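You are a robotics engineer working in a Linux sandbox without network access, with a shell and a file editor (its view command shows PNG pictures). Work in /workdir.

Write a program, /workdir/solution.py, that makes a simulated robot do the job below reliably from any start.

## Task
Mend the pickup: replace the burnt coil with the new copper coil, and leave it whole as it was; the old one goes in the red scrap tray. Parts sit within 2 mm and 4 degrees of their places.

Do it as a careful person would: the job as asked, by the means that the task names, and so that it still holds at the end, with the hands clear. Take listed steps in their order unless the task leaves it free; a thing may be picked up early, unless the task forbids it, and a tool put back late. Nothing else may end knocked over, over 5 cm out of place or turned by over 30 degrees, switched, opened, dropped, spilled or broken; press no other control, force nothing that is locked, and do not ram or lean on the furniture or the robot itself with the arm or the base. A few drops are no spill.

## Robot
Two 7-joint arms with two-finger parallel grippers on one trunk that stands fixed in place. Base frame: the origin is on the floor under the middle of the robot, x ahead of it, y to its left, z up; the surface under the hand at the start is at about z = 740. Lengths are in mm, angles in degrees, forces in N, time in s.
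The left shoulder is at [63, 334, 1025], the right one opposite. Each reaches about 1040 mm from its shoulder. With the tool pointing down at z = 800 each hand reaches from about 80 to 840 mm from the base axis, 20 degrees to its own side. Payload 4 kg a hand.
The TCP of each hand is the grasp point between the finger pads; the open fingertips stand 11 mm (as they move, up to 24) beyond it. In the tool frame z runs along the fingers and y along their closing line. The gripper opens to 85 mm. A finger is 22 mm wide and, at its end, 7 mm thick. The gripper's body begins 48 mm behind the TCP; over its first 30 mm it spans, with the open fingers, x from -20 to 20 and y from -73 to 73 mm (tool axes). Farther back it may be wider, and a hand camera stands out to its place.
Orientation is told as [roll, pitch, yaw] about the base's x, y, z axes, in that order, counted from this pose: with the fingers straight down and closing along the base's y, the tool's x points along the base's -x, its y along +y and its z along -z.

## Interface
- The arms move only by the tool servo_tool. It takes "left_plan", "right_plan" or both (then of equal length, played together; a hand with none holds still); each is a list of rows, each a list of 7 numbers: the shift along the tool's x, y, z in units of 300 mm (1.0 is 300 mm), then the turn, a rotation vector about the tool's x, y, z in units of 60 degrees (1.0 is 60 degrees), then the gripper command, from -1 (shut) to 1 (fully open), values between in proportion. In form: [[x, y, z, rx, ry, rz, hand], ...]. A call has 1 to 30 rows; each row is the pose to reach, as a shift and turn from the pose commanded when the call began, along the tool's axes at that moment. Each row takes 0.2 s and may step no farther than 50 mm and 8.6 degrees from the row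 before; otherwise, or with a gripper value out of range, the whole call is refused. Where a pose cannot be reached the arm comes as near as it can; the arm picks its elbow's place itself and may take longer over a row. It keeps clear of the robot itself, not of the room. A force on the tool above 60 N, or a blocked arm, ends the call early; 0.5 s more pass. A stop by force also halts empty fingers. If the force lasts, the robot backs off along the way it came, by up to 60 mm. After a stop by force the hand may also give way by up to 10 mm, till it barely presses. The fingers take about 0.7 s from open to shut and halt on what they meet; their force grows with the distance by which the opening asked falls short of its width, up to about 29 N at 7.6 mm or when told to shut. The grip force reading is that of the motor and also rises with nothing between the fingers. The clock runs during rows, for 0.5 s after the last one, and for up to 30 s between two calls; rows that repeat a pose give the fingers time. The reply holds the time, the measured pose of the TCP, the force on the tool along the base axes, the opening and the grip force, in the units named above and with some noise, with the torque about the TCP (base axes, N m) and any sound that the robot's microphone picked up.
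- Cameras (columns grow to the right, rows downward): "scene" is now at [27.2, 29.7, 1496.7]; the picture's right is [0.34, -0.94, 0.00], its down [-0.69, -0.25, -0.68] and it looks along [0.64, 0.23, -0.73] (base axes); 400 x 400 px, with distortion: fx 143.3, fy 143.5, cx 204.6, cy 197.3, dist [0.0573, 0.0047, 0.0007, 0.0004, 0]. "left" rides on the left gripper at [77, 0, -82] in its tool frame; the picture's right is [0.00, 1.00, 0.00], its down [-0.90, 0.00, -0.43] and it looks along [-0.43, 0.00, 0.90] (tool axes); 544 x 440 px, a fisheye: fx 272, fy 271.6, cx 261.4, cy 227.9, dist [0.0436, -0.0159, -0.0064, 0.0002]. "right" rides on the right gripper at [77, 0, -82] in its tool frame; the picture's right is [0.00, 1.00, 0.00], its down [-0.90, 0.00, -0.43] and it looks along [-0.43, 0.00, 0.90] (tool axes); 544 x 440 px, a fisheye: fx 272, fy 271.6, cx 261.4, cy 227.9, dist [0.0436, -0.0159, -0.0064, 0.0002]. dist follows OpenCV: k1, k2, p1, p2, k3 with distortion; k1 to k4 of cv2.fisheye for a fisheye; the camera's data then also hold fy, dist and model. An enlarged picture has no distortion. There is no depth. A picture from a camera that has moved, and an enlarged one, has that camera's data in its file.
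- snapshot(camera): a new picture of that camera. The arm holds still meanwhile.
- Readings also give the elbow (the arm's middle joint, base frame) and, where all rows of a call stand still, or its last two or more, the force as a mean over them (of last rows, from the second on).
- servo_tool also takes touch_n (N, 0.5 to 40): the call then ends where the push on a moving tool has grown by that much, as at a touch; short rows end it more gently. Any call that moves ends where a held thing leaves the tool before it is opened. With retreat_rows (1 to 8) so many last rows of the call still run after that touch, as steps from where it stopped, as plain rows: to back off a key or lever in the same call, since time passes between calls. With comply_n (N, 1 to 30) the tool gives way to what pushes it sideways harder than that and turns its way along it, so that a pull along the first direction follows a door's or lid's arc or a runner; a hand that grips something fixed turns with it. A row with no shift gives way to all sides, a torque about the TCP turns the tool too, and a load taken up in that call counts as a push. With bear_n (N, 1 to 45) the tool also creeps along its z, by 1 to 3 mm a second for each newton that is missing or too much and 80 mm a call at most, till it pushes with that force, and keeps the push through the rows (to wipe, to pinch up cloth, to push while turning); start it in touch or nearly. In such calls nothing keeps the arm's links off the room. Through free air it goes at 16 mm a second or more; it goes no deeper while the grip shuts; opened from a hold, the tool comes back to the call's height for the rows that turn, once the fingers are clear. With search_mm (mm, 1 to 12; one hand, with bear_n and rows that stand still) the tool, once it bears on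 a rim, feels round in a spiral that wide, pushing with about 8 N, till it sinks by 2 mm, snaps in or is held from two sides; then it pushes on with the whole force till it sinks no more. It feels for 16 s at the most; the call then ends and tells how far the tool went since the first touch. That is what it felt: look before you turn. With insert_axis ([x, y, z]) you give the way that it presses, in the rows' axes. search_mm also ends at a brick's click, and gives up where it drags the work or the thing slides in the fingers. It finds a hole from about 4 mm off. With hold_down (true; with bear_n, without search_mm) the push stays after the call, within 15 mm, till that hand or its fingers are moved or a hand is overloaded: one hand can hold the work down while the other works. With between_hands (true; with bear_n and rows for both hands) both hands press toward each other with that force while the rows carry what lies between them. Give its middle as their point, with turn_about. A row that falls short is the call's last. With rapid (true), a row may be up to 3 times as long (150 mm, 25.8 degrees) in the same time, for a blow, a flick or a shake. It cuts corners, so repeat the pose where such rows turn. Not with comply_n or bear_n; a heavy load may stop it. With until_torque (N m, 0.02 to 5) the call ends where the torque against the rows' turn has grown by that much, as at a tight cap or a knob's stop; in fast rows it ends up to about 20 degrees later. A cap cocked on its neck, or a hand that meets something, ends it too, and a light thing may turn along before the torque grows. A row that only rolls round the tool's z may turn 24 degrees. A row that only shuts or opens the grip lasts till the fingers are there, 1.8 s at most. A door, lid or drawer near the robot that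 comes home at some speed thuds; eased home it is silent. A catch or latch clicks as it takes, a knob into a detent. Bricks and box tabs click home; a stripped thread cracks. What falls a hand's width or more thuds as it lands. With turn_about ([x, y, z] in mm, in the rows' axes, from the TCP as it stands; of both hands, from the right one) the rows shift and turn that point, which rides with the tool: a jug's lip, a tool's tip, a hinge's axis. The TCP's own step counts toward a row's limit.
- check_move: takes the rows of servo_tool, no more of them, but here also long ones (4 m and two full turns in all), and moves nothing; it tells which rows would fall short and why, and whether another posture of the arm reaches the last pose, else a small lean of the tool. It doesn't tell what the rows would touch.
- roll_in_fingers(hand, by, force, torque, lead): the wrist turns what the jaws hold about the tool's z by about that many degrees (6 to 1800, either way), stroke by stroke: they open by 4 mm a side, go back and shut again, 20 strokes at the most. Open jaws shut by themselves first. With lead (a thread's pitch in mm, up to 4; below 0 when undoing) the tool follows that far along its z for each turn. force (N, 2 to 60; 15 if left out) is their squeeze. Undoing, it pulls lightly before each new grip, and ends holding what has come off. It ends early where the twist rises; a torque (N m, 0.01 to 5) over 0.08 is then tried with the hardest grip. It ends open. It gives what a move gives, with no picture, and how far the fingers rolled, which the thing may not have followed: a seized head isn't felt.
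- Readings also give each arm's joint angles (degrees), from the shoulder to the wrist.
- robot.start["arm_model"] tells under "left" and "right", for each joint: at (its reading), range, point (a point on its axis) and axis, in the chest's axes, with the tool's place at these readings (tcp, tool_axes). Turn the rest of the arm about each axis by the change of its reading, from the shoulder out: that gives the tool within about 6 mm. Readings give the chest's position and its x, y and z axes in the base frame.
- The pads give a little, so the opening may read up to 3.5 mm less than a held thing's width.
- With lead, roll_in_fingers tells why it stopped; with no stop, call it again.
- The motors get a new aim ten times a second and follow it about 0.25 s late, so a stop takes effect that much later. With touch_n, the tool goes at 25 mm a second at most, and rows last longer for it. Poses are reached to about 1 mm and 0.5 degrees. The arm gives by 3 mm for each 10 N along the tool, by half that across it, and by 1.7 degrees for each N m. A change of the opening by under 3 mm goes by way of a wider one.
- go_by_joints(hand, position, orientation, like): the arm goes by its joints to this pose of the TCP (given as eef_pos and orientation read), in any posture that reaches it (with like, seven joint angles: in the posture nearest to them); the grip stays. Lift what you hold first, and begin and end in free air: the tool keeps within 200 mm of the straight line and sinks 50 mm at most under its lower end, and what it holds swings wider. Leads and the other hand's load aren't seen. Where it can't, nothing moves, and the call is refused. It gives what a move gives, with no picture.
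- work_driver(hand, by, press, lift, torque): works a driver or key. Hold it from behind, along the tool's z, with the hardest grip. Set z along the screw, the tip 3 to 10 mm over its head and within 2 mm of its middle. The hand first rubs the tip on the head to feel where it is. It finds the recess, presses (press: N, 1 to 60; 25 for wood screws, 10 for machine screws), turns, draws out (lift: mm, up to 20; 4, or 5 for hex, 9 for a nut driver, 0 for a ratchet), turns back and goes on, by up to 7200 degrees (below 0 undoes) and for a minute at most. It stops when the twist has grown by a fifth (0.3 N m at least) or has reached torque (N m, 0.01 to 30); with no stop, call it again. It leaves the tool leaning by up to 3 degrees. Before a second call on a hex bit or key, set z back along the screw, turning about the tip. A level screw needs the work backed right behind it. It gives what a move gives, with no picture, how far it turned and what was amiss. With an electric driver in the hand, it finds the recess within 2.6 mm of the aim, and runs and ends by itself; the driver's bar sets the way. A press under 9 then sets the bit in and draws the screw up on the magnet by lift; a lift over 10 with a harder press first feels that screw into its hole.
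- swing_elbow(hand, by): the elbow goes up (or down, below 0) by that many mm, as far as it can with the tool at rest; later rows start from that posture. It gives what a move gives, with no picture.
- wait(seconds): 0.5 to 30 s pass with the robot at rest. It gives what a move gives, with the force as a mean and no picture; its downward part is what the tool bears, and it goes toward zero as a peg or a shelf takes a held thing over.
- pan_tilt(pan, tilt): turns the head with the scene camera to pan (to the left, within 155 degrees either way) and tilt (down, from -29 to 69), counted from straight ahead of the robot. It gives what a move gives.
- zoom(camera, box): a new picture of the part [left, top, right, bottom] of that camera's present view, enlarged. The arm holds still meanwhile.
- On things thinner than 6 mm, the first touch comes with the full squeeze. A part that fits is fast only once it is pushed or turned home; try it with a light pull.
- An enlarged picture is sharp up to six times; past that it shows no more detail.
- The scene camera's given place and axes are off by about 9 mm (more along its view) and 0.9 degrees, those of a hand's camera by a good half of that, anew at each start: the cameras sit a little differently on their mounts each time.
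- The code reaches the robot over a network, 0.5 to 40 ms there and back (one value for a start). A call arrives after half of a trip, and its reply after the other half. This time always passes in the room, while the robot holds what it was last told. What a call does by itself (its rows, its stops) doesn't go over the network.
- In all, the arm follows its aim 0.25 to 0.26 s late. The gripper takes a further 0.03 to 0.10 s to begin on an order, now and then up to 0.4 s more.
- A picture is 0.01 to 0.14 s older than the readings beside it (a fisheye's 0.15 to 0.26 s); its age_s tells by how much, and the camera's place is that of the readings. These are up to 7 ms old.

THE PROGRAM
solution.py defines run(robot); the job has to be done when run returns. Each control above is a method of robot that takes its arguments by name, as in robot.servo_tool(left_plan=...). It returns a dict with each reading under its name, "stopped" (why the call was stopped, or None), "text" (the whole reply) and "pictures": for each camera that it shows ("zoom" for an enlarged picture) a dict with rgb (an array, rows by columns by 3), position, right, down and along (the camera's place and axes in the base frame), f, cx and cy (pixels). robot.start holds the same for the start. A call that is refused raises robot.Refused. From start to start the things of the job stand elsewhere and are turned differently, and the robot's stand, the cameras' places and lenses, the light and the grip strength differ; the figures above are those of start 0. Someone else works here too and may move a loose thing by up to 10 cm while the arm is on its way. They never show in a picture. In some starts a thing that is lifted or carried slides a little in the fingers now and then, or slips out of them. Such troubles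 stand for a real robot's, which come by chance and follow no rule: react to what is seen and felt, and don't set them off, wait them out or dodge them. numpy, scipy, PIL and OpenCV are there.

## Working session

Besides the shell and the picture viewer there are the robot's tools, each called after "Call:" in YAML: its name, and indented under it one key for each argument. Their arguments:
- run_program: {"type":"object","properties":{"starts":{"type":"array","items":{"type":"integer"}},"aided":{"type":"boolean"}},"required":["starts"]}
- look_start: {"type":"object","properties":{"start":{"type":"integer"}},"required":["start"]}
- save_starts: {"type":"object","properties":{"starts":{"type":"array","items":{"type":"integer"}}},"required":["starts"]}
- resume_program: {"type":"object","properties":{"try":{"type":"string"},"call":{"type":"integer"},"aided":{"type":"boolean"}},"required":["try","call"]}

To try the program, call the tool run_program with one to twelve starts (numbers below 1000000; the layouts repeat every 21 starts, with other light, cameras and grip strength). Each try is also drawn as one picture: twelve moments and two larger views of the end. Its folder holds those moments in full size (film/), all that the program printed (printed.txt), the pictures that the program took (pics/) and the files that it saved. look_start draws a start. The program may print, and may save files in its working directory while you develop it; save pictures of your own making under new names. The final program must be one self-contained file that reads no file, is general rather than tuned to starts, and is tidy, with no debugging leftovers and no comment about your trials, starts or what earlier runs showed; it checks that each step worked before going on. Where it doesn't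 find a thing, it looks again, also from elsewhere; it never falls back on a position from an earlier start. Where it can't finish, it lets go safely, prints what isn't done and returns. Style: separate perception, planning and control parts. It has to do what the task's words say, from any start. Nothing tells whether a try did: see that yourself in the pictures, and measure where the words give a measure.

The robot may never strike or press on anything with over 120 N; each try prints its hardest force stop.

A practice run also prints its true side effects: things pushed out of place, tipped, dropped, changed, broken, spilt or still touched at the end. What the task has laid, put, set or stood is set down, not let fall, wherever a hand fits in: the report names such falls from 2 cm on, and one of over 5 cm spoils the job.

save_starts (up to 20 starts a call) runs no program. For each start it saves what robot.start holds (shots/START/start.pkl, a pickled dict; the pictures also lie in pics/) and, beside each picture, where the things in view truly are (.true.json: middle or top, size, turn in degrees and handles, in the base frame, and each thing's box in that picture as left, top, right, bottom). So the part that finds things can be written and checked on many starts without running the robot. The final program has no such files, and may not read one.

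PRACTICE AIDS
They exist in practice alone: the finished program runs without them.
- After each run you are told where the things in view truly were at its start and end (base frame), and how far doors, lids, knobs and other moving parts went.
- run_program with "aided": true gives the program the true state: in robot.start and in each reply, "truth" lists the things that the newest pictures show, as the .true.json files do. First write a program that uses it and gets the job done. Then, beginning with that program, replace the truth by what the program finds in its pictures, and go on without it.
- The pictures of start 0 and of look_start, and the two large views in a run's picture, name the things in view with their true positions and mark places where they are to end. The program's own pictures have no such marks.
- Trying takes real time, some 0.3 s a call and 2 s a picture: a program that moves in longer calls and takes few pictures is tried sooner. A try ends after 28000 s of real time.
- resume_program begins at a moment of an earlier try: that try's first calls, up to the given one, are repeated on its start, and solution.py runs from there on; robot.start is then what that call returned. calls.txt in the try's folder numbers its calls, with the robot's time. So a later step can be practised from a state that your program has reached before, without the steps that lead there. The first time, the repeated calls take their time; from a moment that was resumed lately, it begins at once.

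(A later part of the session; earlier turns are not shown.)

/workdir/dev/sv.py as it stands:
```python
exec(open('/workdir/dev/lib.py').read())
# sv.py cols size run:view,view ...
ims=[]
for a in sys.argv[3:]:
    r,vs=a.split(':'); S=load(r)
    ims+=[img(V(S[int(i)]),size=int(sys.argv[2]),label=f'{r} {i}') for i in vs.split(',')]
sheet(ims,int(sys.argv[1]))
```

Call:
run_program:
  starts: [1,2,3,4,5,6,7,8]
  aided: true

```text
start 1: the program ran to its end; ended at 119 s after 97 calls; force stops 0; side effects: none; picture: runs/010_start1/film.png
truly, at the start (base frame, mm): copper coil middle [732.0, 530.0, 747.0], turned 17.0 degrees; pickup cover middle [655.0, 300.0, 780.0], turned -90.0 degrees; scrap top [752.0, 290.0, 744.0], turned 79.0 degrees; steel rule middle [470.0, 690.0, 940.0], turned 8.0 degrees; beaker of water middle [310.0, 720.0, 995.0], turned 0.0 degrees; masking tape middle [530.0, 780.0, 952.0], turned 0.0 degrees; open-ended spanner middle [165.0, 671.0, 941.0], turned 5.0 degrees; tremolo spring middle [428.0, 805.0, 944.0], turned 75.0 degrees; tremolo spring middle [410.0, 820.0, 944.0], turned 60.0 degrees; brass thumb nut middle [560.0, 61.0, 745.0], turned -90.0 degrees; brass thumb nut middle [560.0, 18.0, 745.0], turned -90.0 degrees; brass thumb nut middle [560.0, 104.0, 745.0], turned -90.0 degrees; brass thumb nut middle [560.0, -25.0, 745.0], turned -90.0 degrees; glass cleaning dish middle [320.0, 830.0, 958.0], turned 0.0 degrees; spacer middle [625.0, 61.0, 745.0], turned -90.0 degrees; spacer middle [625.0, 18.0, 745.0], turned -90.0 degrees
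truly, at the end (base frame, mm): copper coil middle [732.0, 530.0, 747.0], turned 17.0 degrees; pickup cover middle [555.0, 300.0, 749.0], turned -90.0 degrees; burnt coil middle [655.0, 300.0, 777.0], turned -90.0 degrees; scrap top [752.0, 290.0, 744.0], turned 79.0 degrees; red scrap tray middle [752.0, 290.0, 751.0], turned 79.0 degrees; spacer middle [625.0, 104.0, 745.0], turned -90.0 degrees; brass thumb nut middle [560.0, 104.0, 745.0], turned -90.0 degrees; brass thumb nut middle [560.0, 61.0, 745.0], turned -90.0 degrees; pickup leaflet middle [932.0, 357.0, 873.0], turned -91.0 degrees; pedal shell middle [735.0, 36.0, 760.0], turned -93.0 degrees; brass thumb nut middle [560.0, 18.0, 745.0], turned -90.0 degrees; brass thumb nut middle [560.0, -25.0, 745.0], turned -90.0 degrees; pedal base middle [590.0, -150.0, 768.0], turned -90.0 degrees
the burnt coil cannot be made out from close by
the burnt coil cannot be made out from close by
the burnt coil cannot be made out from close by
the burnt coil cannot be made out from close by
Not done: scrap_old_coil

start 2: the program ran to its end; ended at 186 s after 96 calls; force stops 0; side effects: none; picture: runs/010_start2/film.png
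truly, at the start (base frame, mm): copper coil middle [767.0, 144.0, 747.0], turned -165.0 degrees; pickup cover middle [705.0, 250.0, 780.0], turned -90.0 degrees; scrap top [765.0, 400.0, 744.0], turned -90.0 degrees; steel rule middle [520.0, 640.0, 940.0], turned 8.0 degrees; beaker of water middle [360.0, 670.0, 995.0], turned 0.0 degrees; masking tape middle [580.0, 730.0, 952.0], turned 0.0 degrees; tremolo spring middle [478.0, 755.0, 944.0], turned 75.0 degrees; tremolo spring middle [460.0, 770.0, 944.0], turned 60.0 degrees; glass cleaning dish middle [370.0, 780.0, 958.0], turned 0.0 degrees; brass thumb nut middle [610.0, -32.0, 745.0], turned -90.0 degrees; brass thumb nut middle [610.0, 11.0, 745.0], turned -90.0 degrees; brass thumb nut middle [610.0, -75.0, 745.0], turned -90.0 degrees; spare potentiometer middle [562.0, 840.0, 955.0], turned 0.0 degrees; brass thumb nut middle [610.0, 54.0, 745.0], turned -90.0 degrees; red scrap tray middle [765.0, 400.0, 751.0], turned -90.0 degrees; sanding block middle [480.0, 860.0, 955.0], turned 30.0 degrees
truly, at the end (base frame, mm): copper coil middle [705.0, 250.0, 777.0], turned -90.0 degrees; pickup cover middle [705.0, 250.0, 780.0], turned -90.0 degrees; burnt coil middle [765.0, 399.0, 751.0], turned 90.0 degrees; scrap top [765.0, 400.0, 744.0], turned -90.0 degrees; red scrap tray middle [765.0, 400.0, 751.0], turned -90.0 degrees; brass thumb nut middle [610.0, 54.0, 745.0], turned -90.0 degrees; spacer middle [675.0, 54.0, 745.0], turned -90.0 degrees; steel rule middle [520.0, 640.0, 940.0], turned 8.0 degrees; brass thumb nut middle [610.0, 11.0, 745.0], turned -90.0 degrees; spacer middle [675.0, 11.0, 745.0], turned -90.0 degrees; pickup leaflet middle [965.0, 280.0, 873.0], turned -89.0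 degrees; brass thumb nut middle [610.0, -32.0, 745.0], turned -90.0 degrees; spacer middle [675.0, -32.0, 745.0], turned -90.0 degrees; pedal base middle [640.0, -200.0, 768.0], turned -90.0 degrees; pedal shell middle [785.0, -14.0, 760.0], turned -93.0 degrees; masking tape middle [580.0, 730.0, 952.0], turned 0.0 degrees
Done

start 3: the program ran to its end; ended at 180 s after 103 calls; force stops 0; side effects: none; picture: runs/010_start3/film.png
truly, at the start (base frame, mm): copper coil middle [778.0, 337.0, 747.0], turned 49.0 degrees; pickup cover middle [705.0, 250.0, 780.0], turned -90.0 degrees; scrap top [632.0, 207.0, 744.0], turned -74.0 degrees; steel rule middle [520.0, 640.0, 940.0], turned 8.0 degrees; beaker of water middle [360.0, 670.0, 995.0], turned 0.0 degrees; masking tape middle [580.0, 730.0, 952.0], turned 0.0 degrees; red scrap tray middle [632.0, 207.0, 751.0], turned -74.0 degrees; brass thumb nut middle [610.0, 11.0, 745.0], turned -90.0 degrees; open-ended spanner middle [215.0, 621.0, 941.0], turned 5.0 degrees; brass thumb nut middle [610.0, -32.0, 745.0], turned -90.0 degrees; brass thumb nut middle [610.0, 54.0, 745.0], turned -90.0 degrees; tremolo spring middle [478.0, 755.0, 944.0], turned 75.0 degrees; brass thumb nut middle [610.0, -75.0, 745.0], turned -90.0 degrees; tremolo spring middle [460.0, 770.0, 944.0], turned 60.0 degrees; glass cleaning dish middle [370.0, 780.0, 958.0], turned 0.0 degrees; spacer middle [675.0, 11.0, 745.0], turned -90.0 degrees
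truly, at the end (base frame, mm): copper coil middle [705.0, 250.0, 777.0], turned -90.0 degrees; pickup cover middle [705.0, 250.0, 780.0], turned -90.0 degrees; burnt coil middle [632.0, 208.0, 751.0], turned -74.0 degrees; scrap top [632.0, 207.0, 744.0], turned -74.0 degrees; red scrap tray middle [632.0, 207.0, 751.0], turned -74.0 degrees; brass thumb nut middle [610.0, 54.0, 745.0], turned -90.0 degrees; spacer middle [675.0, 54.0, 745.0], turned -90.0 degrees; steel rule middle [520.0, 640.0, 940.0], turned 8.0 degrees; brass thumb nut middle [610.0, 11.0, 745.0], turned -90.0 degrees; spacer middle [675.0, 11.0, 745.0], turned -90.0 degrees; pickup leaflet middle [967.0, 328.0, 873.0], turned -91.0 degrees; brass thumb nut middle [610.0, -32.0, 745.0], turned -90.0 degrees; spacer middle [675.0, -32.0, 745.0], turned -90.0 degrees; pedal base middle [640.0, -200.0, 768.0], turned -90.0 degrees; pedal shell middle [785.0, -14.0, 760.0], turned -93.0 degrees; masking tape middle [580.0, 730.0, 952.0], turned 0.0 degrees
Done

start 4: the program ran to its end; ended at 121 s after 97 calls; force stops 0; side effects: none; picture: runs/010_start4/film.png
truly, at the start (base frame, mm): copper coil middle [721.0, 306.0, 747.0], turned -141.0 degrees; pickup cover middle [655.0, 300.0, 780.0], turned -90.0 degrees; scrap top [563.0, 479.0, 744.0], turned 148.0 degrees; steel rule middle [470.0, 690.0, 940.0], turned 8.0 degrees; beaker of water middle [310.0, 720.0, 995.0], turned 0.0 degrees; masking tape middle [530.0, 780.0, 952.0], turned 0.0 degrees; open-ended spanner middle [165.0, 671.0, 941.0], turned 5.0 degrees; tremolo spring middle [428.0, 805.0, 944.0], turned 75.0 degrees; brass thumb nut middle [560.0, 18.0, 745.0], turned -90.0 degrees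; brass thumb nut middle [560.0, -25.0, 745.0], turned -90.0 degrees; brass thumb nut middle [560.0, 61.0, 745.0], turned -90.0 degrees; tremolo spring middle [410.0, 820.0, 944.0], turned 60.0 degrees; red scrap tray middle [563.0, 479.0, 751.0], turned 148.0 degrees; brass thumb nut middle [560.0, 104.0, 745.0], turned -90.0 degrees; glass cleaning dish middle [320.0, 830.0, 958.0], turned 0.0 degrees; spacer middle [625.0, 18.0, 745.0], turned -90.0 degrees
truly, at the end (base frame, mm): copper coil middle [721.0, 306.0, 747.0], turned -141.0 degrees; pickup cover middle [556.0, 300.0, 749.0], turned -90.0 degrees; burnt coil middle [655.0, 300.0, 777.0], turned -90.0 degrees; scrap top [563.0, 479.0, 744.0], turned 148.0 degrees; spacer middle [625.0, 104.0, 745.0], turned -90.0 degrees; red scrap tray middle [563.0, 479.0, 751.0], turned 148.0 degrees; brass thumb nut middle [560.0, 104.0, 745.0], turned -90.0 degrees; brass thumb nut middle [560.0, 61.0, 745.0], turned -90.0 degrees; pickup leaflet middle [910.0, 421.0, 873.0], turned -93.0 degrees; pedal shell middle [735.0, 36.0, 760.0], turned -93.0 degrees; brass thumb nut middle [560.0, 18.0, 745.0], turned -90.0 degrees; brass thumb nut middle [560.0, -25.0, 745.0], turned -90.0 degrees; pedal base middle [590.0, -150.0, 768.0], turned -90.0 degrees
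the burnt coil cannot be made out from close by
the burnt coil cannot be made out from close by
the burnt coil cannot be made out from close by
the burnt coil cannot be made out from close by
Not done: scrap_old_coil

start 5: the program ran to its end; ended at 205 s after 101 calls; force stops 0; side effects: none; picture: runs/010_start5/film.png
truly, at the start (base frame, mm): copper coil middle [769.0, 258.0, 747.0], turned 84.0 degrees; pickup cover middle [705.0, 250.0, 780.0], turned -90.0 degrees; scrap top [684.0, 386.0, 744.0], turned -21.0 degrees; steel rule middle [520.0, 640.0, 940.0], turned 8.0 degrees; beaker of water middle [360.0, 670.0, 995.0], turned 0.0 degrees; masking tape middle [580.0, 730.0, 952.0], turned 0.0 degrees; tremolo spring middle [478.0, 755.0, 944.0], turned 75.0 degrees; tremolo spring middle [460.0, 770.0, 944.0], turned 60.0 degrees; glass cleaning dish middle [370.0, 780.0, 958.0], turned 0.0 degrees; red scrap tray middle [684.0, 386.0, 751.0], turned -21.0 degrees; spare potentiometer middle [562.0, 840.0, 955.0], turned 0.0 degrees; sanding block middle [480.0, 860.0, 955.0], turned 30.0 degrees; brass thumb nut middle [610.0, 11.0, 745.0], turned -90.0 degrees; brass thumb nut middle [610.0, -32.0, 745.0], turned -90.0 degrees; brass thumb nut middle [610.0, 54.0, 745.0], turned -90.0 degrees; brass thumb nut middle [610.0, -75.0, 745.0], turned -90.0 degrees
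truly, at the end (base frame, mm): copper coil middle [705.0, 250.0, 777.0], turned -90.0 degrees; pickup cover middle [705.0, 250.0, 780.0], turned -90.0 degrees; burnt coil middle [683.0, 386.0, 751.0], turned -21.0 degrees; scrap top [684.0, 386.0, 744.0], turned -21.0 degrees; red scrap tray middle [684.0, 386.0, 751.0], turned -21.0 degrees; brass thumb nut middle [610.0, 54.0, 745.0], turned -90.0 degrees; spacer middle [675.0, 54.0, 745.0], turned -90.0 degrees; steel rule middle [520.0, 640.0, 940.0], turned 8.0 degrees; brass thumb nut middle [610.0, 11.0, 745.0], turned -90.0 degrees; spacer middle [675.0, 11.0, 745.0], turned -90.0 degrees; pickup leaflet middle [969.0, 346.0, 873.0], turned -95.0 degrees; brass thumb nut middle [610.0, -32.0, 745.0], turned -90.0 degrees; spacer middle [675.0, -32.0, 745.0], turned -90.0 degrees; pedal base middle [640.0, -200.0, 768.0], turned -90.0 degrees; pedal shell middle [785.0, -14.0, 760.0], turned -93.0 degrees; masking tape middle [580.0, 730.0, 952.0], turned 0.0 degrees
Done

start 6: the program ran to its end; ended at 180 s after 98 calls; force stops 0; side effects: none; picture: runs/010_start6/film.png
truly, at the start (base frame, mm): copper coil middle [568.0, 335.0, 747.0], turned 20.0 degrees; pickup cover middle [655.0, 300.0, 780.0], turned -90.0 degrees; scrap top [715.0, 450.0, 744.0], turned -90.0 degrees; steel rule middle [470.0, 690.0, 940.0], turned 8.0 degrees; beaker of water middle [310.0, 720.0, 995.0], turned 0.0 degrees; masking tape middle [530.0, 780.0, 952.0], turned 0.0 degrees; tremolo spring middle [428.0, 805.0, 944.0], turned 75.0 degrees; tremolo spring middle [410.0, 820.0, 944.0], turned 60.0 degrees; glass cleaning dish middle [320.0, 830.0, 958.0], turned 0.0 degrees;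 spare potentiometer middle [512.0, 890.0, 955.0], turned 0.0 degrees; sanding block middle [430.0, 910.0, 955.0], turned 30.0 degrees; spare potentiometer middle [551.0, 922.0, 955.0], turned 70.0 degrees; brass thumb nut middle [560.0, 18.0, 745.0], turned -90.0 degrees; brass thumb nut middle [560.0, 61.0, 745.0], turned -90.0 degrees; brass thumb nut middle [560.0, -25.0, 745.0], turned -90.0 degrees; brass thumb nut middle [560.0, 104.0, 745.0], turned -90.0 degrees
truly, at the end (base frame, mm): copper coil middle [655.0, 300.0, 777.0], turned -90.0 degrees; pickup cover middle [655.0, 300.0, 780.0], turned -90.0 degrees; burnt coil middle [715.0, 449.0, 751.0], turned 90.0 degrees; scrap top [715.0, 450.0, 744.0], turned -90.0 degrees; red scrap tray middle [715.0, 450.0, 751.0], turned -90.0 degrees; spacer middle [625.0, 104.0, 745.0], turned -90.0 degrees; brass thumb nut middle [560.0, 104.0, 745.0], turned -90.0 degrees; spacer middle [625.0, 61.0, 745.0], turned -90.0 degrees; brass thumb nut middle [560.0, 61.0, 745.0], turned -90.0 degrees; pickup leaflet middle [906.0, 368.0, 873.0], turned -82.0 degrees; spacer middle [625.0, 18.0, 745.0], turned -90.0 degrees; pedal shell middle [735.0, 36.0, 760.0], turned -93.0 degrees; brass thumb nut middle [560.0, 18.0, 745.0], turned -90.0 degrees; spacer middle [625.0, -25.0, 745.0], turned -90.0 degrees; brass thumb nut middle [560.0, -25.0, 745.0], turned -90.0 degrees; steel rule middle [470.0, 690.0, 940.0], turned 8.0 degrees
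Done

start 7: the program ran to its end; ended at 240 s after 128 calls; force stops 0; side effects: none; picture: runs/010_start7/film.png
truly, at the start (base frame, mm): copper coil middle [650.0, 383.0, 747.0], turned 133.0 degrees; pickup cover middle [755.0, 200.0, 780.0], turned -90.0 degrees; scrap top [653.0, 173.0, 744.0], turned -38.0 degrees; steel rule middle [570.0, 590.0, 940.0], turned 8.0 degrees; beaker of water middle [410.0, 620.0, 995.0], turned 0.0 degrees; masking tape middle [630.0, 680.0, 952.0], turned 0.0 degrees; tremolo spring middle [528.0, 705.0, 944.0], turned 75.0 degrees; tremolo spring middle [510.0, 720.0, 944.0], turned 60.0 degrees; open-ended spanner middle [265.0, 571.0, 941.0], turned 5.0 degrees; glass cleaning dish middle [420.0, 730.0, 958.0], turned 0.0 degrees; spare potentiometer middle [612.0, 790.0, 955.0], turned 0.0 degrees; sanding block middle [530.0, 810.0, 955.0], turned 30.0 degrees; brass thumb nut middle [660.0, -82.0, 745.0], turned -90.0 degrees; brass thumb nut middle [660.0, -39.0, 745.0], turned -90.0 degrees; brass thumb nut middle [660.0, -125.0, 745.0], turned -90.0 degrees; brass thumb nut middle [660.0, 4.0, 745.0], turned -90.0 degrees
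truly, at the end (base frame, mm): copper coil middle [755.0, 200.0, 777.0], turned -90.0 degrees; pickup cover middle [755.0, 200.0, 780.0], turned -90.0 degrees; burnt coil middle [653.0, 174.0, 751.0], turned -38.0 degrees; scrap top [653.0, 173.0, 744.0], turned -38.0 degrees; red scrap tray middle [653.0, 173.0, 751.0], turned -38.0 degrees; steel rule middle [570.0, 590.0, 940.0], turned 8.0 degrees; beaker of water middle [410.0, 620.0, 995.0], turned 0.0 degrees; masking tape middle [630.0, 680.0, 952.0], turned 0.0 degrees; brass thumb nut middle [660.0, 4.0, 745.0], turned -90.0 degrees; spacer middle [725.0, 4.0, 745.0], turned -90.0 degrees; brass thumb nut middle [660.0, -39.0, 745.0], turned -90.0 degrees; pickup leaflet middle [1000.0, 334.0, 873.0], turned -90.0 degrees; spacer middle [725.0, -39.0, 745.0], turned -90.0 degrees; open-ended spanner middle [265.0, 571.0, 941.0], turned 5.0 degrees
the cover slipped from the fingers
Done

start 8: the program ran to its end; ended at 194 s after 108 calls; force stops 0; side effects: none; picture: runs/010_start8/film.png
truly, at the start (base frame, mm): copper coil middle [695.0, 190.0, 747.0], turned -126.0 degrees; pickup cover middle [755.0, 250.0, 780.0], turned -90.0 degrees; scrap top [815.0, 400.0, 744.0], turned -90.0 degrees; beaker of water middle [410.0, 670.0, 995.0], turned 0.0 degrees; steel rule middle [570.0, 640.0, 940.0], turned 8.0 degrees; open-ended spanner middle [265.0, 621.0, 941.0], turned 5.0 degrees; tremolo spring middle [528.0, 755.0, 944.0], turned 75.0 degrees; masking tape middle [630.0, 730.0, 952.0], turned 0.0 degrees; tremolo spring middle [510.0, 770.0, 944.0], turned 60.0 degrees; glass cleaning dish middle [420.0, 780.0, 958.0], turned 0.0 degrees; brass thumb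 nut middle [660.0, -32.0, 745.0], turned -90.0 degrees; brass thumb nut middle [660.0, -75.0, 745.0], turned -90.0 degrees; brass thumb nut middle [660.0, 11.0, 745.0], turned -90.0 degrees; brass thumb nut middle [660.0, 54.0, 745.0], turned -90.0 degrees
truly, at the end (base frame, mm): copper coil middle [755.0, 250.0, 777.0], turned -90.0 degrees; pickup cover middle [755.0, 250.0, 780.0], turned -90.0 degrees; burnt coil middle [813.0, 398.0, 751.0], turned 90.0 degrees; scrap top [815.0, 400.0, 744.0], turned -90.0 degrees; red scrap tray middle [815.0, 400.0, 751.0], turned -90.0 degrees; steel rule middle [570.0, 640.0, 940.0], turned 8.0 degrees; brass thumb nut middle [660.0, 54.0, 745.0], turned -90.0 degrees; spacer middle [725.0, 54.0, 745.0], turned -90.0 degrees; brass thumb nut middle [660.0, 11.0, 745.0], turned -90.0 degrees; spacer middle [725.0, 11.0, 745.0], turned -90.0 degrees; brass thumb nut middle [660.0, -32.0, 745.0], turned -90.0 degrees; beaker of water middle [410.0, 670.0, 995.0], turned 0.0 degrees; spacer middle [725.0, -32.0, 745.0], turned -90.0 degrees; masking tape middle [630.0, 730.0, 952.0], turned 0.0 degrees; pickup leaflet middle [1003.0, 413.0, 873.0], turned -90.0 degrees; brass thumb nut middle [660.0, -75.0, 745.0], turned -90.0 degrees
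Done
```

```bash
cd /workdir; grep -A32 -m1 "> scrap_old" runs/010_start1/log.txt | cut -c1-170; echo ......; grep -B14 -A32 MISHAP runs/010_start7/log.txt | cut -c1-330
```

```text
 > scrap_old_coil
   > approach burnt coil
     < grasp burnt coil [654.9 300.1 798.5 | 0.0 0.0 90.0] open 44 gap 4.5 cost 4.0 0.4s
     #35 servo 7  t 77.3 [655.2, 300.7, 823.6] [0.1, -0.1, 90.0] F [-0.6, 0.3, 0.0] w 45.2
     #36 servo 5  t 78.9 [655.0, 300.7, 823.5] [0.1, -0.1, 90.0] F [0.0, 1.1, 0.0] w 44.6
     #37 zoom view 12
     < find_on_pins burnt coil [655.3 300.1 784.2 | 0.1 0.2 -90.0] o0.97 h0.26 0.1s
     < grasp burnt coil [655.3 300.0 798.3 | -0.1 -0.2 90.0] open 44 gap 4.3 cost 4.0 0.4s
     #38 servo 3  t 80.6 [655.5, 299.8, 823.5] [0.1, -0.1, 90.0] F [-0.3, -0.4, 0.6] w 44.6
     #39 zoom view 13
     < confirm_part burnt coil None 0.1s
     > search burnt coil
       #40 snapshot view 14
       < find_part burnt coil None 0.0s
       < find_on_pins burnt coil [655.6 299.8 783.9 | 0.0 0.0 -90.1] o0.95 h0.17 0.1s
     < grasp burnt coil [655.6 299.8 798.0 | -0.0 -0.0 89.9] open 44 gap 4.0 cost 4.0 0.4s
     #41 servo 3  t 82.5 [655.2, 298.8, 822.0] [-0.3, -0.3, 90.0] F [0.0, 0.0, 0.3] w 44.6
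     #42 zoom view 15
     < confirm_part burnt coil None 0.1s
     > search burnt coil
       #43 snapshot view 16
       < find_part burnt coil None 0.0s
       < find_on_pins burnt coil [655.4 299.9 783.7 | 0.0 0.1 -90.1] o0.98 h0.25 0.1s
     < grasp burnt coil [655.4 299.9 797.8 | -0.0 -0.1 89.9] open 44 gap 3.8 cost 4.0 0.4s
     #44 servo 3  t 84.3 [655.3, 299.8, 822.8] [0.1, 0.0, 89.5] F [0.3, -0.5, 0.6] w 44.6
     #45 zoom view 17
     < confirm_part burnt coil None 0.1s
     > search burnt coil
       #46 snapshot view 18
       < find_part burnt coil None 0.0s
       < find_on_pins burnt coil [655.4 299.8 783.6 | 0.0 -0.0 -90.1] o0.97 h0.18 0.1s
     < grasp burnt coil [655.4 299.8 797.7 | -0.0 0.0 89.9] open 44 gap 3.8 cost 4.0 0.6s
     #47 servo 3  t 86.4 [655.3, 299.8, 823.0] [0.1, 0.0, 90.0] F [-0.2, 0.5, -0.2] w 44.6
......
     #88 servo 4 {'touch_n': 6} t 174.3 [521.7, 373.3, 786.0] [-0.1, -0.5, 90.5] F [0.7, 0.3, 0.3] w 50.7
     #89 servo 3 {'touch_n': 8} t 175.4 [520.7, 373.7, 786.0] [0.1, 0.2, 90.5] F [0.3, -0.1, 0.1] w 50.7
     #90 servo 16 {'touch_n': 5} t 179.2 [521.0, 372.4, 765.4] [0.1, 0.2, 90.5] F [0.0, 0.0, -0.2] w 50.7
     #91 servo 5  t 181.1 [521.1, 372.5, 765.6] [0.1, 0.2, 90.5] F [0.8, -1.0, 0.9] w 37.1
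           truth pickup cover [521.0, 374.0, 750.0] -89.0 0
   > lift
     #92 servo 11  t 183.8 [521.9, 372.3, 787.0] [0.1, 0.2, 90.5] F [0.1, 0.3, 0.1] w 37.1
           truth pickup cover [522.0, 373.0, 771.0] -89.0 0
     #93 zoom view 27
     < find_in_fingers cover [521.6 373.1 779.7 | -0.2 0.5 -87.9] o0.92 h0.75 0.0s
       in hand [0.9 0.3 -7.3 | -0.1 0.7 -178.4]
   > seat
     #94 servo 20  t 186.4 [594.3, 317.6, 792.9] [0.0, 0.3, 90.1] F [0.0, -1.0, 0.8] w 0.1 stopped in row 10 (left hand): the held thing left the tool; the commanded pose is now the measured one
           truth pickup cover [550.0, 354.0, 749.0] -86.0 0
     MISHAP the cover slipped from the fingers
 > recover
   #95 servo 3  t 187.5 [593.7, 319.3, 823.5] [-0.1, 0.2, 90.1] F [-0.2, -0.2, -0.3] w 0.1
 > fit_cover
   > approach cover
     < grasp cover [594.0 318.4 792.4 | 0.1 -0.4 91.7] open 51 gap 32.0 cost 1.0 0.0s
     #96 servo 3  t 188.6 [593.8, 318.1, 821.0] [0.1, -0.2, 91.5] F [-0.8, 0.2, -1.0] w 0.1
     #97 servo 5  t 190.7 [593.7, 318.1, 821.0] [0.1, -0.2, 91.9] F [1.0, 0.4, 0.3] w 50.6
     #98 zoom view 28
     < confirm_part cover None 0.0s
     > search cover
       #99 snapshot view 29
       < find_part cover None 0.0s
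       < find_on_pins cover None 0.1s
       #100 servo 4  t 192.3 [595.0, 317.9, 850.7] [0.1, -0.2, 91.9] F [0.2, 0.3, 0.5] w 50.6
       #101 servo 5  t 194.2 [595.0, 318.0, 850.7] [0.1, -0.2, 91.9] F [0.8, 0.1, 0.0] w 85.1
       #102 servo 15  t 197.7 [544.3, 318.5, 979.7] [0.1, 15.1, 179.9] F [-0.3, -0.2, 1.1] w 85.1
       #103 snapshot view 30
       < find_part cover [549.3 353.6 756.9 | -0.0 0.0 -85.2] o0.97 h0.94 1.0s
     < grasp cover [549.3 353.6 763.7 | 0.0 -0.0 94.8] open 51 gap 3.5 cost 1.0 0.0s
     #104 servo 15  t 202.3 [547.7, 354.4, 789.3] [-0.1, -0.1, 94.8] F [-1.0, -0.9, 0.8] w 85.1
     #105 servo 5  t 204.2 [547.7, 354.4, 789.3] [-0.1, -0.1, 94.8] F [0.1, -0.2, 0.3] w 51.1
     #106 zoom view 31
     < confirm_part cover [549.7 353.6 758.5 | -0.0 0.0 -85.2] o0.98 h0.83 0.1s
   > grip cover
     < grasp cover [549.7 353.6 765.3 | 0.0 -0.0 94.8] open 51 gap 5.0 cost 1.0 0.0s
     #107 servo 3 {'touch_n': 6} t 205.4 [549.3, 353.9, 785.8] [-0.1, -0.1, 94.8] F [0.1, -0.1, -0.4] w 51.1
     #108 servo 16 {'touch_n': 5} t 209.1 [549.9, 353.7, 766.3] [0.3, 0.1, 94.8] F [0.0, -0.5, 0.5] w 51.1
     #109 servo 5  t 211.0 [550.1, 353.7, 765.9] [0.3, 0.1, 94.8] F [-0.1, 0.6, 0.0] w 37.4
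           truth pickup cover [550.0, 354.0, 750.0] -85.0 0
   > lift
     #110 servo 11  t 213.8 [550.0, 353.4, 787.8] [0.3, 0.1, 94.8] F [-0.1, 1.2, 0.2] w 37.4
           truth pickup cover [550.0, 353.0, 771.0] -85.0 0
```

```bash
cd /workdir && python3 dev/sv.py 3 480 010_start7:26,27,29,30,32,33; grep -h -A1 "find_in_fingers" runs/010_start[2-8]/log.txt | grep -v '^--' | paste - - | sed 's/  */ /g' | cut -c19-200
```

```text
 cover [704.3 250.1 810.8 | -0.0 0.1 -90.1] o0.96 h0.97 0.0s	 in hand [-0.3 -0.0 -6.6 | -0.0 -0.1 -179.9]
 cover [603.1 252.1 785.0 | 0.0 0.2 -90.1] o0.93 h1.00 0.0s	 in hand [-0.3 -0.0 -6.6 | 0.0 -0.0 -179.9]
 burnt coil [705.2 249.1 805.2 | 0.0 -0.0 -89.8] o0.81 h0.86 0.0s	 in hand [0.5 -0.0 -11.9 | 0.0 -0.0 180.0]
 burnt coil [766.9 400.5 779.6 | 0.1 0.1 89.6] o0.70 h0.90 0.0s	 in hand [0.5 -0.0 -11.8 | -0.1 -0.1 180.0]
 copper coil [767.1 143.2 775.6 | 0.4 0.0 -165.3] o0.81 h0.95 0.1s	 in hand [0.2 0.1 -10.7 | -0.6 -1.2 0.0]
 copper coil [705.3 250.5 805.9 | -0.2 0.3 -90.2] o0.75 h0.95 0.1s	 in hand [0.2 0.1 -10.7 | -0.8 -1.1 0.0]
 copper coil [705.4 250.7 784.0 | 0.0 0.0 -90.1] o0.79 h0.69 14.3s	 in hand [0.1 0.1 -10.7 | -0.9 -1.2 0.0]
 cover [601.9 251.7 780.0 | 0.0 0.1 -90.1] o0.86 h0.99 0.0s	 in hand [0.3 -0.0 -6.7 | 0.1 -0.3 179.6]
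 cover [704.7 250.0 810.3 | 0.1 0.1 -90.1] o0.98 h0.97 0.0s	 in hand [0.3 -0.0 -6.7 | 0.2 -0.3 179.6]
 cover [705.1 250.1 788.5 | 0.0 0.1 -90.2] o0.96 h1.00 0.0s	 in hand [0.4 -0.0 -6.8 | 0.1 -0.3 179.6]
 cover [704.3 249.8 810.4 | 0.1 0.0 -89.5] o0.88 h0.93 0.0s	 in hand [-0.4 0.2 -7.6 | 0.1 0.0 -179.9]
 cover [618.1 347.4 785.4 | 0.1 0.1 -89.5] o0.86 h1.00 0.0s	 in hand [-0.4 0.2 -7.6 | 0.1 0.1 -179.9]
 burnt coil [705.0 250.7 805.1 | 0.1 -0.2 -89.1] o0.78 h0.84 0.0s	 in hand [0.7 0.2 -11.6 | 0.2 -0.5 -179.6]
 burnt coil [634.4 207.1 780.5 | 0.2 -0.1 -73.4] o0.87 h0.91 0.0s	 in hand [0.7 0.2 -11.6 | 0.3 -0.5 -179.6]
 copper coil [800.8 257.6 775.0 | -0.7 0.1 56.7] o0.80 h0.98 0.0s	 in hand [0.2 -0.3 -11.3 | 2.8 2.1 0.6]
 copper coil [705.1 250.1 806.5 | 0.3 0.1 -89.3] o0.88 h0.96 0.0s	 in hand [0.1 -0.3 -11.2 | 3.1 2.1 0.6]
 copper coil [705.3 250.1 783.7 | -0.2 0.0 -89.9] o0.89 h0.68 0.1s	 in hand [0.1 -0.2 -11.2 | 3.0 2.2 0.5]
 cover [619.1 347.7 779.2 | -0.1 0.3 -89.3] o0.84 h0.99 0.0s	 in hand [0.3 0.2 -7.7 | -0.1 0.2 -0.0]
 cover [704.3 249.7 811.4 | -0.1 -0.3 -89.4] o0.97 h0.96 0.0s	 in hand [0.4 0.2 -7.8 | -0.2 0.1 -0.1]
 cover [705.2 249.9 788.8 | -0.2 0.0 -89.3] o0.89 h0.99 0.0s	 in hand [0.3 0.1 -7.8 | -0.1 0.1 0.0]
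 cover [654.3 299.8 809.8 | -0.4 0.1 89.1] o0.88 h0.98 0.0s	 in hand [-0.2 0.2 -6.5 | 0.1 -0.1 -0.1]
 cover [553.3 299.3 785.9 | -0.2 -0.5 89.2] o0.87 h1.00 0.0s	 in hand [-0.2 0.2 -6.6 | -0.0 -0.2 -0.1]
 cover [704.3 250.1 810.0 | -0.0 0.3 -89.7] o1.00 h0.93 0.0s	 in hand [0.4 0.1 -6.9 | -0.1 0.1 -179.9]
 cover [601.5 252.4 786.2 | 0.1 -0.1 -89.7] o0.93 h1.00 0.0s	 in hand [0.4 0.1 -6.9 | -0.2 0.1 -179.9]
 burnt coil [704.6 249.8 805.5 | -0.1 0.2 -89.7] o0.81 h0.83 0.0s	 in hand [0.9 0.1 -11.2 | -0.0 -0.1 179.8]
 burnt coil [684.9 387.3 777.2 | 0.1 -0.8 -21.0] o0.78 h0.95 0.1s	 in hand [1.0 0.1 -15.1 | -0.0 -0.8 -179.8]
 copper coil [789.9 192.6 775.4 | -0.7 -0.2 90.0] o0.84 h1.00 0.0s	 in hand [0.8 -0.3 -11.5 | 2.6 -0.8 0.3]
 copper coil [703.8 250.8 805.6 | 0.3 0.4 -89.7] o0.76 h0.94 0.0s	 in hand [0.8 -0.3 -11.5 | 3.0 -0.8 0.3]
 copper coil [705.6 250.8 784.3 | 0.2 -0.1 -89.7] o0.81 h0.60 16.0s	 in hand [0.8 -0.3 -11.4 | 3.1 -0.7 0.2]
 cover [603.2 251.6 781.5 | -0.2 0.2 -89.3] o0.84 h0.94 0.0s	 in hand [-0.1 0.0 -6.3 | -0.2 0.1 179.8]
 cover [704.9 249.8 811.5 | -0.2 0.1 -89.8] o0.96 h0.96 0.0s	 in hand [-0.1 0.0 -6.3 | -0.3 0.1 179.8]
 cover [704.9 250.1 789.0 | -0.1 0.3 -89.9] o0.96 h1.00 0.0s	 in hand [-0.0 0.0 -6.3 | -0.3 0.2 179.8]
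 cover [655.3 299.8 811.1 | 0.3 -0.2 -90.4] o0.97 h0.92 0.0s	 in hand [-0.5 0.1 -7.4 | -0.2 -0.1 180.0]
 cover [473.4 259.5 785.8 | -0.2 0.2 -90.4] o0.89 h0.96 0.0s	 in hand [-0.5 0.1 -7.5 | -0.2 -0.0 180.0]
 burnt coil [654.3 300.2 805.5 | 0.2 -0.2 -90.7] o0.89 h0.84 0.0s	 in hand [2.0 0.1 -11.0 | 0.1 -0.4 179.8]
 burnt coil [714.7 448.5 781.3 | -0.1 0.1 89.6] o0.88 h0.93 0.1s	 in hand [2.0 0.1 -11.0 | -0.0 -0.4 179.7]
 copper coil [568.5 334.7 775.9 | 0.1 -0.3 19.3] o0.80 h0.95 0.0s	 in hand [0.9 0.1 -12.1 | -0.0 0.0 179.7]
 copper coil [654.7 298.7 806.2 | -0.1 -0.0 -90.3] o0.78 h0.98 0.0s	 in hand [0.8 0.1 -12.0 | 0.1 -0.0 179.7]
 copper coil [655.3 299.7 784.7 | -0.1 -0.1 -90.3] o0.73 h0.78 0.1s	 in hand [0.8 0.1 -12.0 | 0.2 -0.0 179.7]
 cover [475.3 260.2 779.6 | -0.2 0.2 -90.8] o0.80 h0.95 0.0s	 in hand [0.2 0.1 -6.9 | -0.2 0.2 -0.4]
 cover [655.3 299.1 813.4 | -0.2 0.1 -90.8] o0.89 h0.98 0.0s	 in hand [0.2 0.2 -6.8 | -0.2 0.1 -0.4]
 cover [655.2 299.7 789.1 | -0.2 0.1 -90.3] o0.97 h1.00 0.0s	 in hand [0.2 0.2 -6.8 | -0.3 0.2 -0.4]
 cover [755.4 199.7 808.4 | -0.2 0.2 -89.3] o0.86 h0.94 0.0s	 in hand [-0.6 0.2 -7.7 | -0.4 -0.0 -179.8]
 cover [586.4 308.4 787.2 | -0.1 0.2 -89.3] o0.81 h1.00 0.0s	 in hand [-0.6 0.1 -7.7 | -0.4 0.0 -179.8]
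 burnt coil [754.8 199.6 805.9 | -0.1 0.4 -88.6] o0.80 h0.80 0.0s	 in hand [-0.5 0.2 -13.0 | -0.3 -0.5 -179.4]
 burnt coil [655.4 173.3 777.7 | -0.1 0.5 -37.1] o0.81 h0.93 0.1s	 in hand [-0.7 0.2 -16.4 | -0.2 -0.1 -179.4]
 copper coil [649.5 382.4 775.0 | -0.2 -0.2 133.9] o0.84 h0.92 0.1s	 in hand [-0.2 0.2 -11.5 | -0.2 -0.3 0.7]
 copper coil [755.6 200.9 805.8 | 0.3 -0.0 -89.3] o0.76 h0.95 0.1s	 in hand [-0.2 0.2 -11.4 | 0.0 -0.3 0.7]
 copper coil [755.4 200.4 783.6 | 0.2 -0.5 -89.3] o0.87 h0.55 14.2s	 in hand [-0.8 0.2 -11.0 | 0.3 -0.6 0.7]
 cover [521.6 373.1 779.7 | -0.2 0.5 -87.9] o0.92 h0.75 0.0s	 in hand [0.9 0.3 -7.3 | -0.1 0.7 -178.4]
 cover [549.7 353.4 780.1 | -0.3 0.5 -84.7] o0.83 h0.83 0.0s	 in hand [0.1 0.3 -7.7 | 0.0 0.6 -179.5]
 cover [755.3 199.7 807.4 | -0.3 -0.3 -89.2] o0.88 h0.94 0.0s	 in hand [0.2 0.2 -11.7 | -0.0 0.3 -179.4]
 cover [754.7 200.0 788.2 | 0.1 0.3 -89.2] o0.81 h0.99 0.0s	 in hand [0.2 0.2 -11.8 | -0.0 0.4 -179.4]
 cover [755.1 251.7 810.9 | 0.3 -0.2 -90.3] o0.99 h0.89 0.0s	 in hand [0.4 -0.2 -6.3 | -0.1 -0.0 -179.8]
 cover [657.1 291.1 786.3 | 0.0 -0.1 -90.2] o0.97 h1.00 0.0s	 in hand [0.4 -0.2 -6.4 | -0.2 -0.0 -179.8]
 burnt coil [755.5 251.2 805.7 | 0.1 -0.2 -90.0] o0.84 h0.83 0.0s	 in hand [1.4 -0.1 -11.5 | 0.1 -0.4 179.9]
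 burnt coil [818.9 401.9 781.3 | -7.3 -0.7 89.6] o0.81 h0.98 0.1s	 in hand [1.3 -0.1 -11.4 | 0.1 -0.5 179.9]
 copper coil [695.2 189.6 775.5 | 0.0 0.4 -126.1] o0.82 h0.93 0.0s	 in hand [-0.3 -0.1 -10.5 | 0.1 0.4 -0.1]
 copper coil [754.5 249.8 806.9 | -0.0 -0.1 -90.3] o0.71 h0.96 0.0s	 in hand [-0.3 -0.1 -10.4 | 0.2 0.4 -0.1]
 copper coil [754.4 250.6 784.6 | 0.0 0.4 -90.2] o0.80 h0.71 0.5s	 in hand [-0.3 -0.1 -10.3 | 0.1 0.6 -0.1]
 cover [660.3 292.0 780.2 | -0.2 -0.2 -91.0] o0.84 h0.99 0.0s	 in hand [-1.1 -0.2 -7.3 | -0.3 -0.5 179.7]
 cover [753.1 250.4 812.4 | 0.1 -0.2 -90.1] o0.99 h0.94 0.0s	 in hand [-1.1 -0.2 -7.3 | -0.3 -0.6 179.7]
 cover [756.7 249.4 803.4 | -0.1 -0.2 -90.1] o0.98 h0.99 0.0s	 in hand [-1.1 -0.2 -7.2 | -0.4 -0.6 179.7]
 cover [755.1 249.5 811.9 | -0.1 -0.2 -90.1] o0.98 h0.94 0.0s	 in hand [-1.1 -0.2 -7.2 | -0.4 -0.6 179.7]
 cover [755.1 250.5 789.3 | -0.0 -0.1 -90.1] o0.98 h1.00 0.0s	 in hand [-1.1 -0.2 -7.3 | -0.4 -0.5 179.8]
```

View /tmp/m.png

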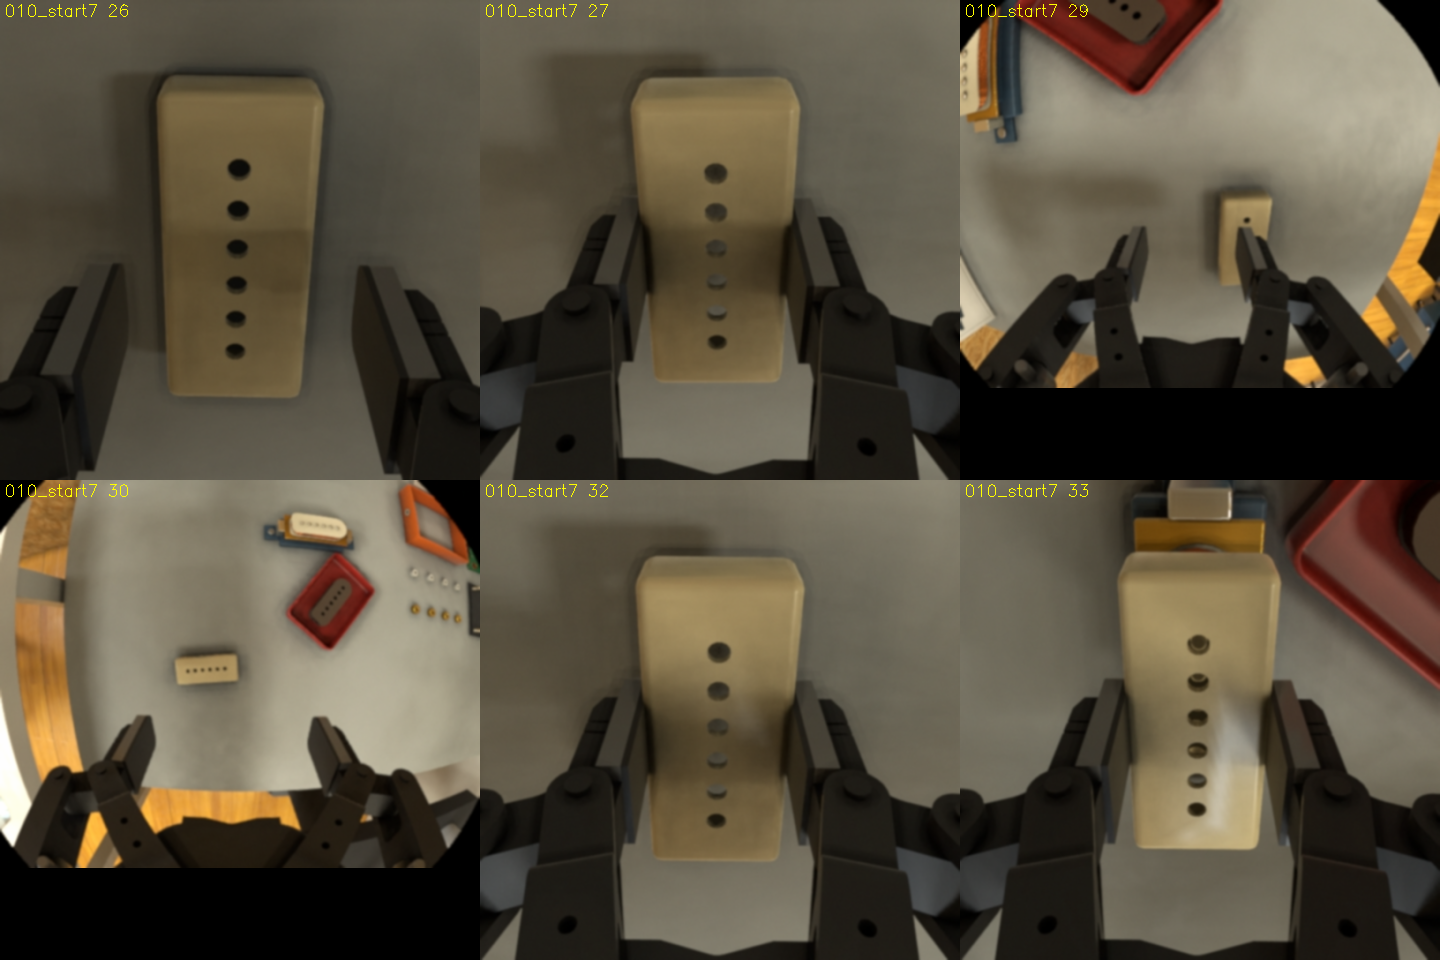

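```bash
cd /workdir && sed -n '/> fit_cover/,$p' runs/010_start8/log.txt | sed -n '/> seat/,/> let_go/p' | cut -c1-170; for s in 3 5; do echo; grep -B4 -A12 -m2 "truth copper" runs/010_start$s/log.txt | tail -17| cut -c1-170; done; for s in 2 3 5 6 7; do echo; grep -h "touch_n': \(12\|8\)" runs/010_start$s/log.txt | grep -v "servo [34] " | cut -c1-170; done; tail -qn1 runs/010_start*/log.txt
```

```text
   > seat
     #84 servo 12  t 161.1 [752.9, 251.5, 819.7] [-0.4, -0.4, 90.2] F [-0.5, -0.7, 0.4] w 36.7
           truth pickup cover [753.0, 250.0, 802.0] -90.0 0
     #85 zoom view 24
     < find_in_fingers cover [753.1 250.4 812.4 | 0.1 -0.2 -90.1] o0.99 h0.94 0.0s
       in hand [-1.1 -0.2 -7.3 | -0.3 -0.6 179.7]
     #86 servo 3 {'touch_n': 8} t 162.3 [755.1, 251.3, 816.6] [-0.2, -0.8, 90.2] F [-0.2, 0.2, -0.1] w 36.7
           truth pickup cover [755.0, 250.0, 799.0] -90.0 1
     #87 servo 7 {'touch_n': 5} t 164.2 [756.3, 250.7, 810.7] [-0.4, -0.4, 90.3] F [0.2, 0.3, 3.8] w 36.7
           truth pickup cover [756.0, 249.0, 793.0] -90.0 0
     #88 servo 17 {'touch_n': 12} t 166.3 [756.3, 250.7, 810.7] [-0.3, -0.4, 90.2] F [-0.4, -0.6, 2.0] w 36.7 TOUCH
     #89 servo 17 {'touch_n': 12} t 168.5 [756.5, 250.7, 810.7] [-0.3, -0.4, 90.2] F [-1.8, 0.1, 1.0] w 36.7 TOUCH
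           truth pickup cover [757.0, 249.0, 793.0] -90.0 0
     #90 servo 17 {'touch_n': 12} t 170.6 [756.5, 250.5, 810.7] [-0.3, -0.4, 90.2] F [-0.6, 0.0, 0.7] w 36.7 TOUCH
     #91 zoom view 25
     < find_in_fingers cover [756.7 249.4 803.4 | -0.1 -0.2 -90.1] o0.98 h0.99 0.0s
       in hand [-1.1 -0.2 -7.2 | -0.4 -0.6 179.7]
     #92 servo 5  t 172.2 [754.9, 250.6, 819.1] [-0.3, -0.4, 90.2] F [0.7, 0.1, 0.4] w 36.7
           truth pickup cover [755.0, 249.0, 802.0] -90.0 0
     #93 zoom view 26
     < find_in_fingers cover [755.1 249.5 811.9 | -0.1 -0.2 -90.1] o0.98 h0.94 0.0s
       in hand [-1.1 -0.2 -7.2 | -0.4 -0.6 179.7]
     #94 servo 3 {'touch_n': 8} t 173.4 [754.9, 251.1, 816.3] [-0.8, -0.6, 89.7] F [-0.5, -0.4, 0.2] w 36.7
           truth pickup cover [755.0, 250.0, 799.0] -90.0 0
     #95 servo 3 {'touch_n': 8} t 174.6 [754.7, 251.1, 815.1] [-0.1, -0.8, 90.2] F [-0.4, 0.5, -0.8] w 36.7
           truth pickup cover [755.0, 250.0, 798.0] -90.0 1
     #96 servo 3 {'touch_n': 8} t 175.7 [754.8, 250.7, 817.2] [-0.8, -0.5, 90.2] F [-0.6, -0.5, -1.1] w 36.7
           truth pickup cover [755.0, 249.0, 800.0] -90.0 0
     #97 servo 3 {'touch_n': 8} t 176.8 [754.4, 251.6, 815.8] [-0.3, -0.4, 90.2] F [-0.7, -0.2, -0.4] w 36.7
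           truth pickup cover [754.0, 250.0, 799.0] -90.0 0
     #98 servo 3 {'touch_n': 8} t 178.0 [754.8, 250.7, 816.0] [-0.3, -0.4, 90.2] F [0.4, -1.0, -0.4] w 36.7
           truth pickup cover [755.0, 250.0, 799.0] -90.0 0
     #99 servo 3 {'touch_n': 8} t 179.1 [755.0, 251.6, 815.7] [-0.6, -1.0, 89.7] F [0.7, 0.7, 0.3] w 36.7
           truth pickup cover [755.0, 250.0, 799.0] -90.0 1
     #100 servo 7 {'touch_n': 5} t 181.1 [754.4, 250.4, 809.7] [-0.3, -0.4, 90.2] F [0.7, 0.8, -0.3] w 36.7
           truth pickup cover [754.0, 249.0, 793.0] -90.0 0
     #101 servo 17 {'touch_n': 12} t 185.0 [754.9, 251.5, 796.6] [-0.4, -0.4, 90.2] F [-3.9, 1.3, 10.2] w 36.7 heard: snap
           truth pickup cover [755.0, 250.0, 780.0] -90.0 0
     #102 zoom view 27
     < find_in_fingers cover [755.1 250.5 789.3 | -0.0 -0.1 -90.1] o0.98 h1.00 0.0s
       in hand [-1.1 -0.2 -7.3 | -0.4 -0.5 179.8]
   > let_go

 > fit_new_coil
   > approach copper coil
     < grasp copper coil [779.2 338.5 765.1 | 0.0 -0.0 -130.6] open 44 gap 3.8 cost 0.5 0.0s
     #51 servo 20  t 98.2 [779.9, 338.2, 795.3] [-0.1, 0.0, -130.7] F [1.4, -0.3, 0.6] w 38.0
           truth copper coil [801.0, 258.0, 747.0] 56.0 0
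     #52 servo 1  t 98.9 [780.0, 338.2, 796.6] [-0.1, 0.0, -130.7] F [-0.8, 0.1, -0.2] w 38.0
     #53 servo 5  t 100.6 [780.0, 338.2, 796.6] [-0.1, 0.0, -130.7] F [-0.2, -0.1, -0.8] w 44.0
     #54 zoom view 17
     < confirm_part copper coil None 0.1s
     > search copper coil
       #55 snapshot view 18
       < find_part copper coil None 0.0s
       #56 servo 4  t 102.1 [779.1, 338.6, 826.7] [0.2, 0.6, -130.7] F [-0.2, 0.0, -0.5] w 44.0
       #57 servo 5  t 104.0 [779.1, 338.6, 826.7] [0.2, 0.6, -130.7] F [-0.3, 0.2, -0.6] w 85.3
       #58 servo 10  t 106.5 [728.0, 339.3, 979.7] [0.0, 15.2, -179.7] F [0.9, -0.3, -0.1] w 85.3
       #59 snapshot view 19
       < find_part copper coil [802.4 258.8 754.6 | -0.0 -0.0 56.5] o1.00 h0.99 0.2s

 > remove_cover
   > approach cover
     < grasp cover [705.1 250.0 795.9 | 0.0 0.0 90.2] open 51 gap 3.0 cost 0.9 0.0s
     #20 servo 16  t 53.3 [705.9, 250.1, 820.1] [0.0, -0.1, 90.2] F [1.4, -0.1, -0.2] w 85.3
           truth copper coil [789.0, 197.0, 747.0] 89.0 0
     #21 servo 5  t 55.2 [705.9, 250.4, 821.2] [0.0, -0.1, 90.2] F [0.8, 0.1, 0.6] w 51.3
           truth copper coil [790.0, 192.0, 747.0] 90.0 0
     #22 zoom view 8
     < find_on_pins cover [704.9 250.1 789.2 | -0.0 0.1 -89.8] o0.99 h1.00 0.1s
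   > grip cover
     < grasp cover [704.9 250.0 796.0 | 0.0 -0.1 90.2] open 51 gap 3.1 cost 0.9 0.0s
     #23 servo 4 {'touch_n': 6} t 56.6 [705.4, 249.9, 817.4] [0.0, -0.1, 90.2] F [0.6, 0.5, 0.2] w 51.3
     #24 servo 17 {'touch_n': 5} t 60.5 [704.5, 249.5, 795.9] [0.0, -0.1, 90.2] F [0.1, 0.3, 0.2] w 51.3
     #25 servo 5  t 62.5 [705.0, 249.6, 795.9] [-0.1, -0.2, 90.2] F [-0.2, -0.5, 0.1] w 36.9
   > lift
     #26 servo 11  t 65.2 [704.4, 249.7, 816.9] [-0.1, -0.2, 90.2] F [0.0, 0.1, 0.6] w 36.9 heard: pop
           truth pickup cover [705.0, 250.0, 801.0] -90.0 0

     #67 servo 16 {'touch_n': 8} t 128.2 [705.1, 250.6, 794.7] [0.9, 1.2, -90.1] F [-0.1, -1.1, 0.2] w 30.1 TOUCH
     #90 servo 16 {'touch_n': 12} t 179.4 [705.1, 249.7, 795.3] [0.1, -0.4, 90.2] F [0.4, 0.3, 0.5] w 37.3 heard: snap TOUCH

     #73 servo 16 {'touch_n': 8} t 137.0 [706.2, 250.7, 794.9] [-3.2, -2.2, -90.3] F [-0.3, -0.3, 1.0] w 30.3 TOUCH
     #96 servo 16 {'touch_n': 12} t 171.1 [705.1, 250.3, 796.6] [-0.1, -0.1, -89.3] F [-3.8, 1.2, 9.9] w 37.2 heard: snap

     #75 servo 16 {'touch_n': 8} t 148.4 [706.4, 251.5, 795.7] [-2.9, 0.6, -90.0] F [0.7, -0.1, -0.5] w 30.0 TOUCH
     #95 servo 16 {'touch_n': 12} t 197.7 [704.9, 250.1, 795.3] [-0.2, -0.1, 90.3] F [-1.0, 0.0, 0.1] w 37.3 heard: snap TOUCH

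     #71 servo 16 {'touch_n': 8} t 136.6 [655.5, 299.0, 796.7] [0.3, 0.1, 90.0] F [-0.2, 0.0, 1.6] w 30.3 TOUCH
     #92 servo 17 {'touch_n': 12} t 172.9 [655.0, 300.0, 795.9] [0.1, -0.1, -89.9] F [1.2, 0.3, 0.6] w 36.8 heard: snap TOUCH

     #69 servo 17 {'touch_n': 8} t 131.1 [755.2, 199.6, 794.6] [-0.1, 0.1, -90.0] F [0.2, -1.1, 0.3] w 30.0 TOUCH
     #121 servo 16 {'touch_n': 12} t 230.9 [754.9, 199.8, 800.0] [-0.1, 0.1, 90.2] F [-3.4, 0.2, 10.6] w 37.0 heard: snap
 cpu 19.738792051
 cpu 20.842073617
 cpu 6.25231434
 cpu 23.100629838
 cpu 28.446823648
 cpu 6.672839598
 cpu 23.874241611000002
 cpu 9.990144542000001
```

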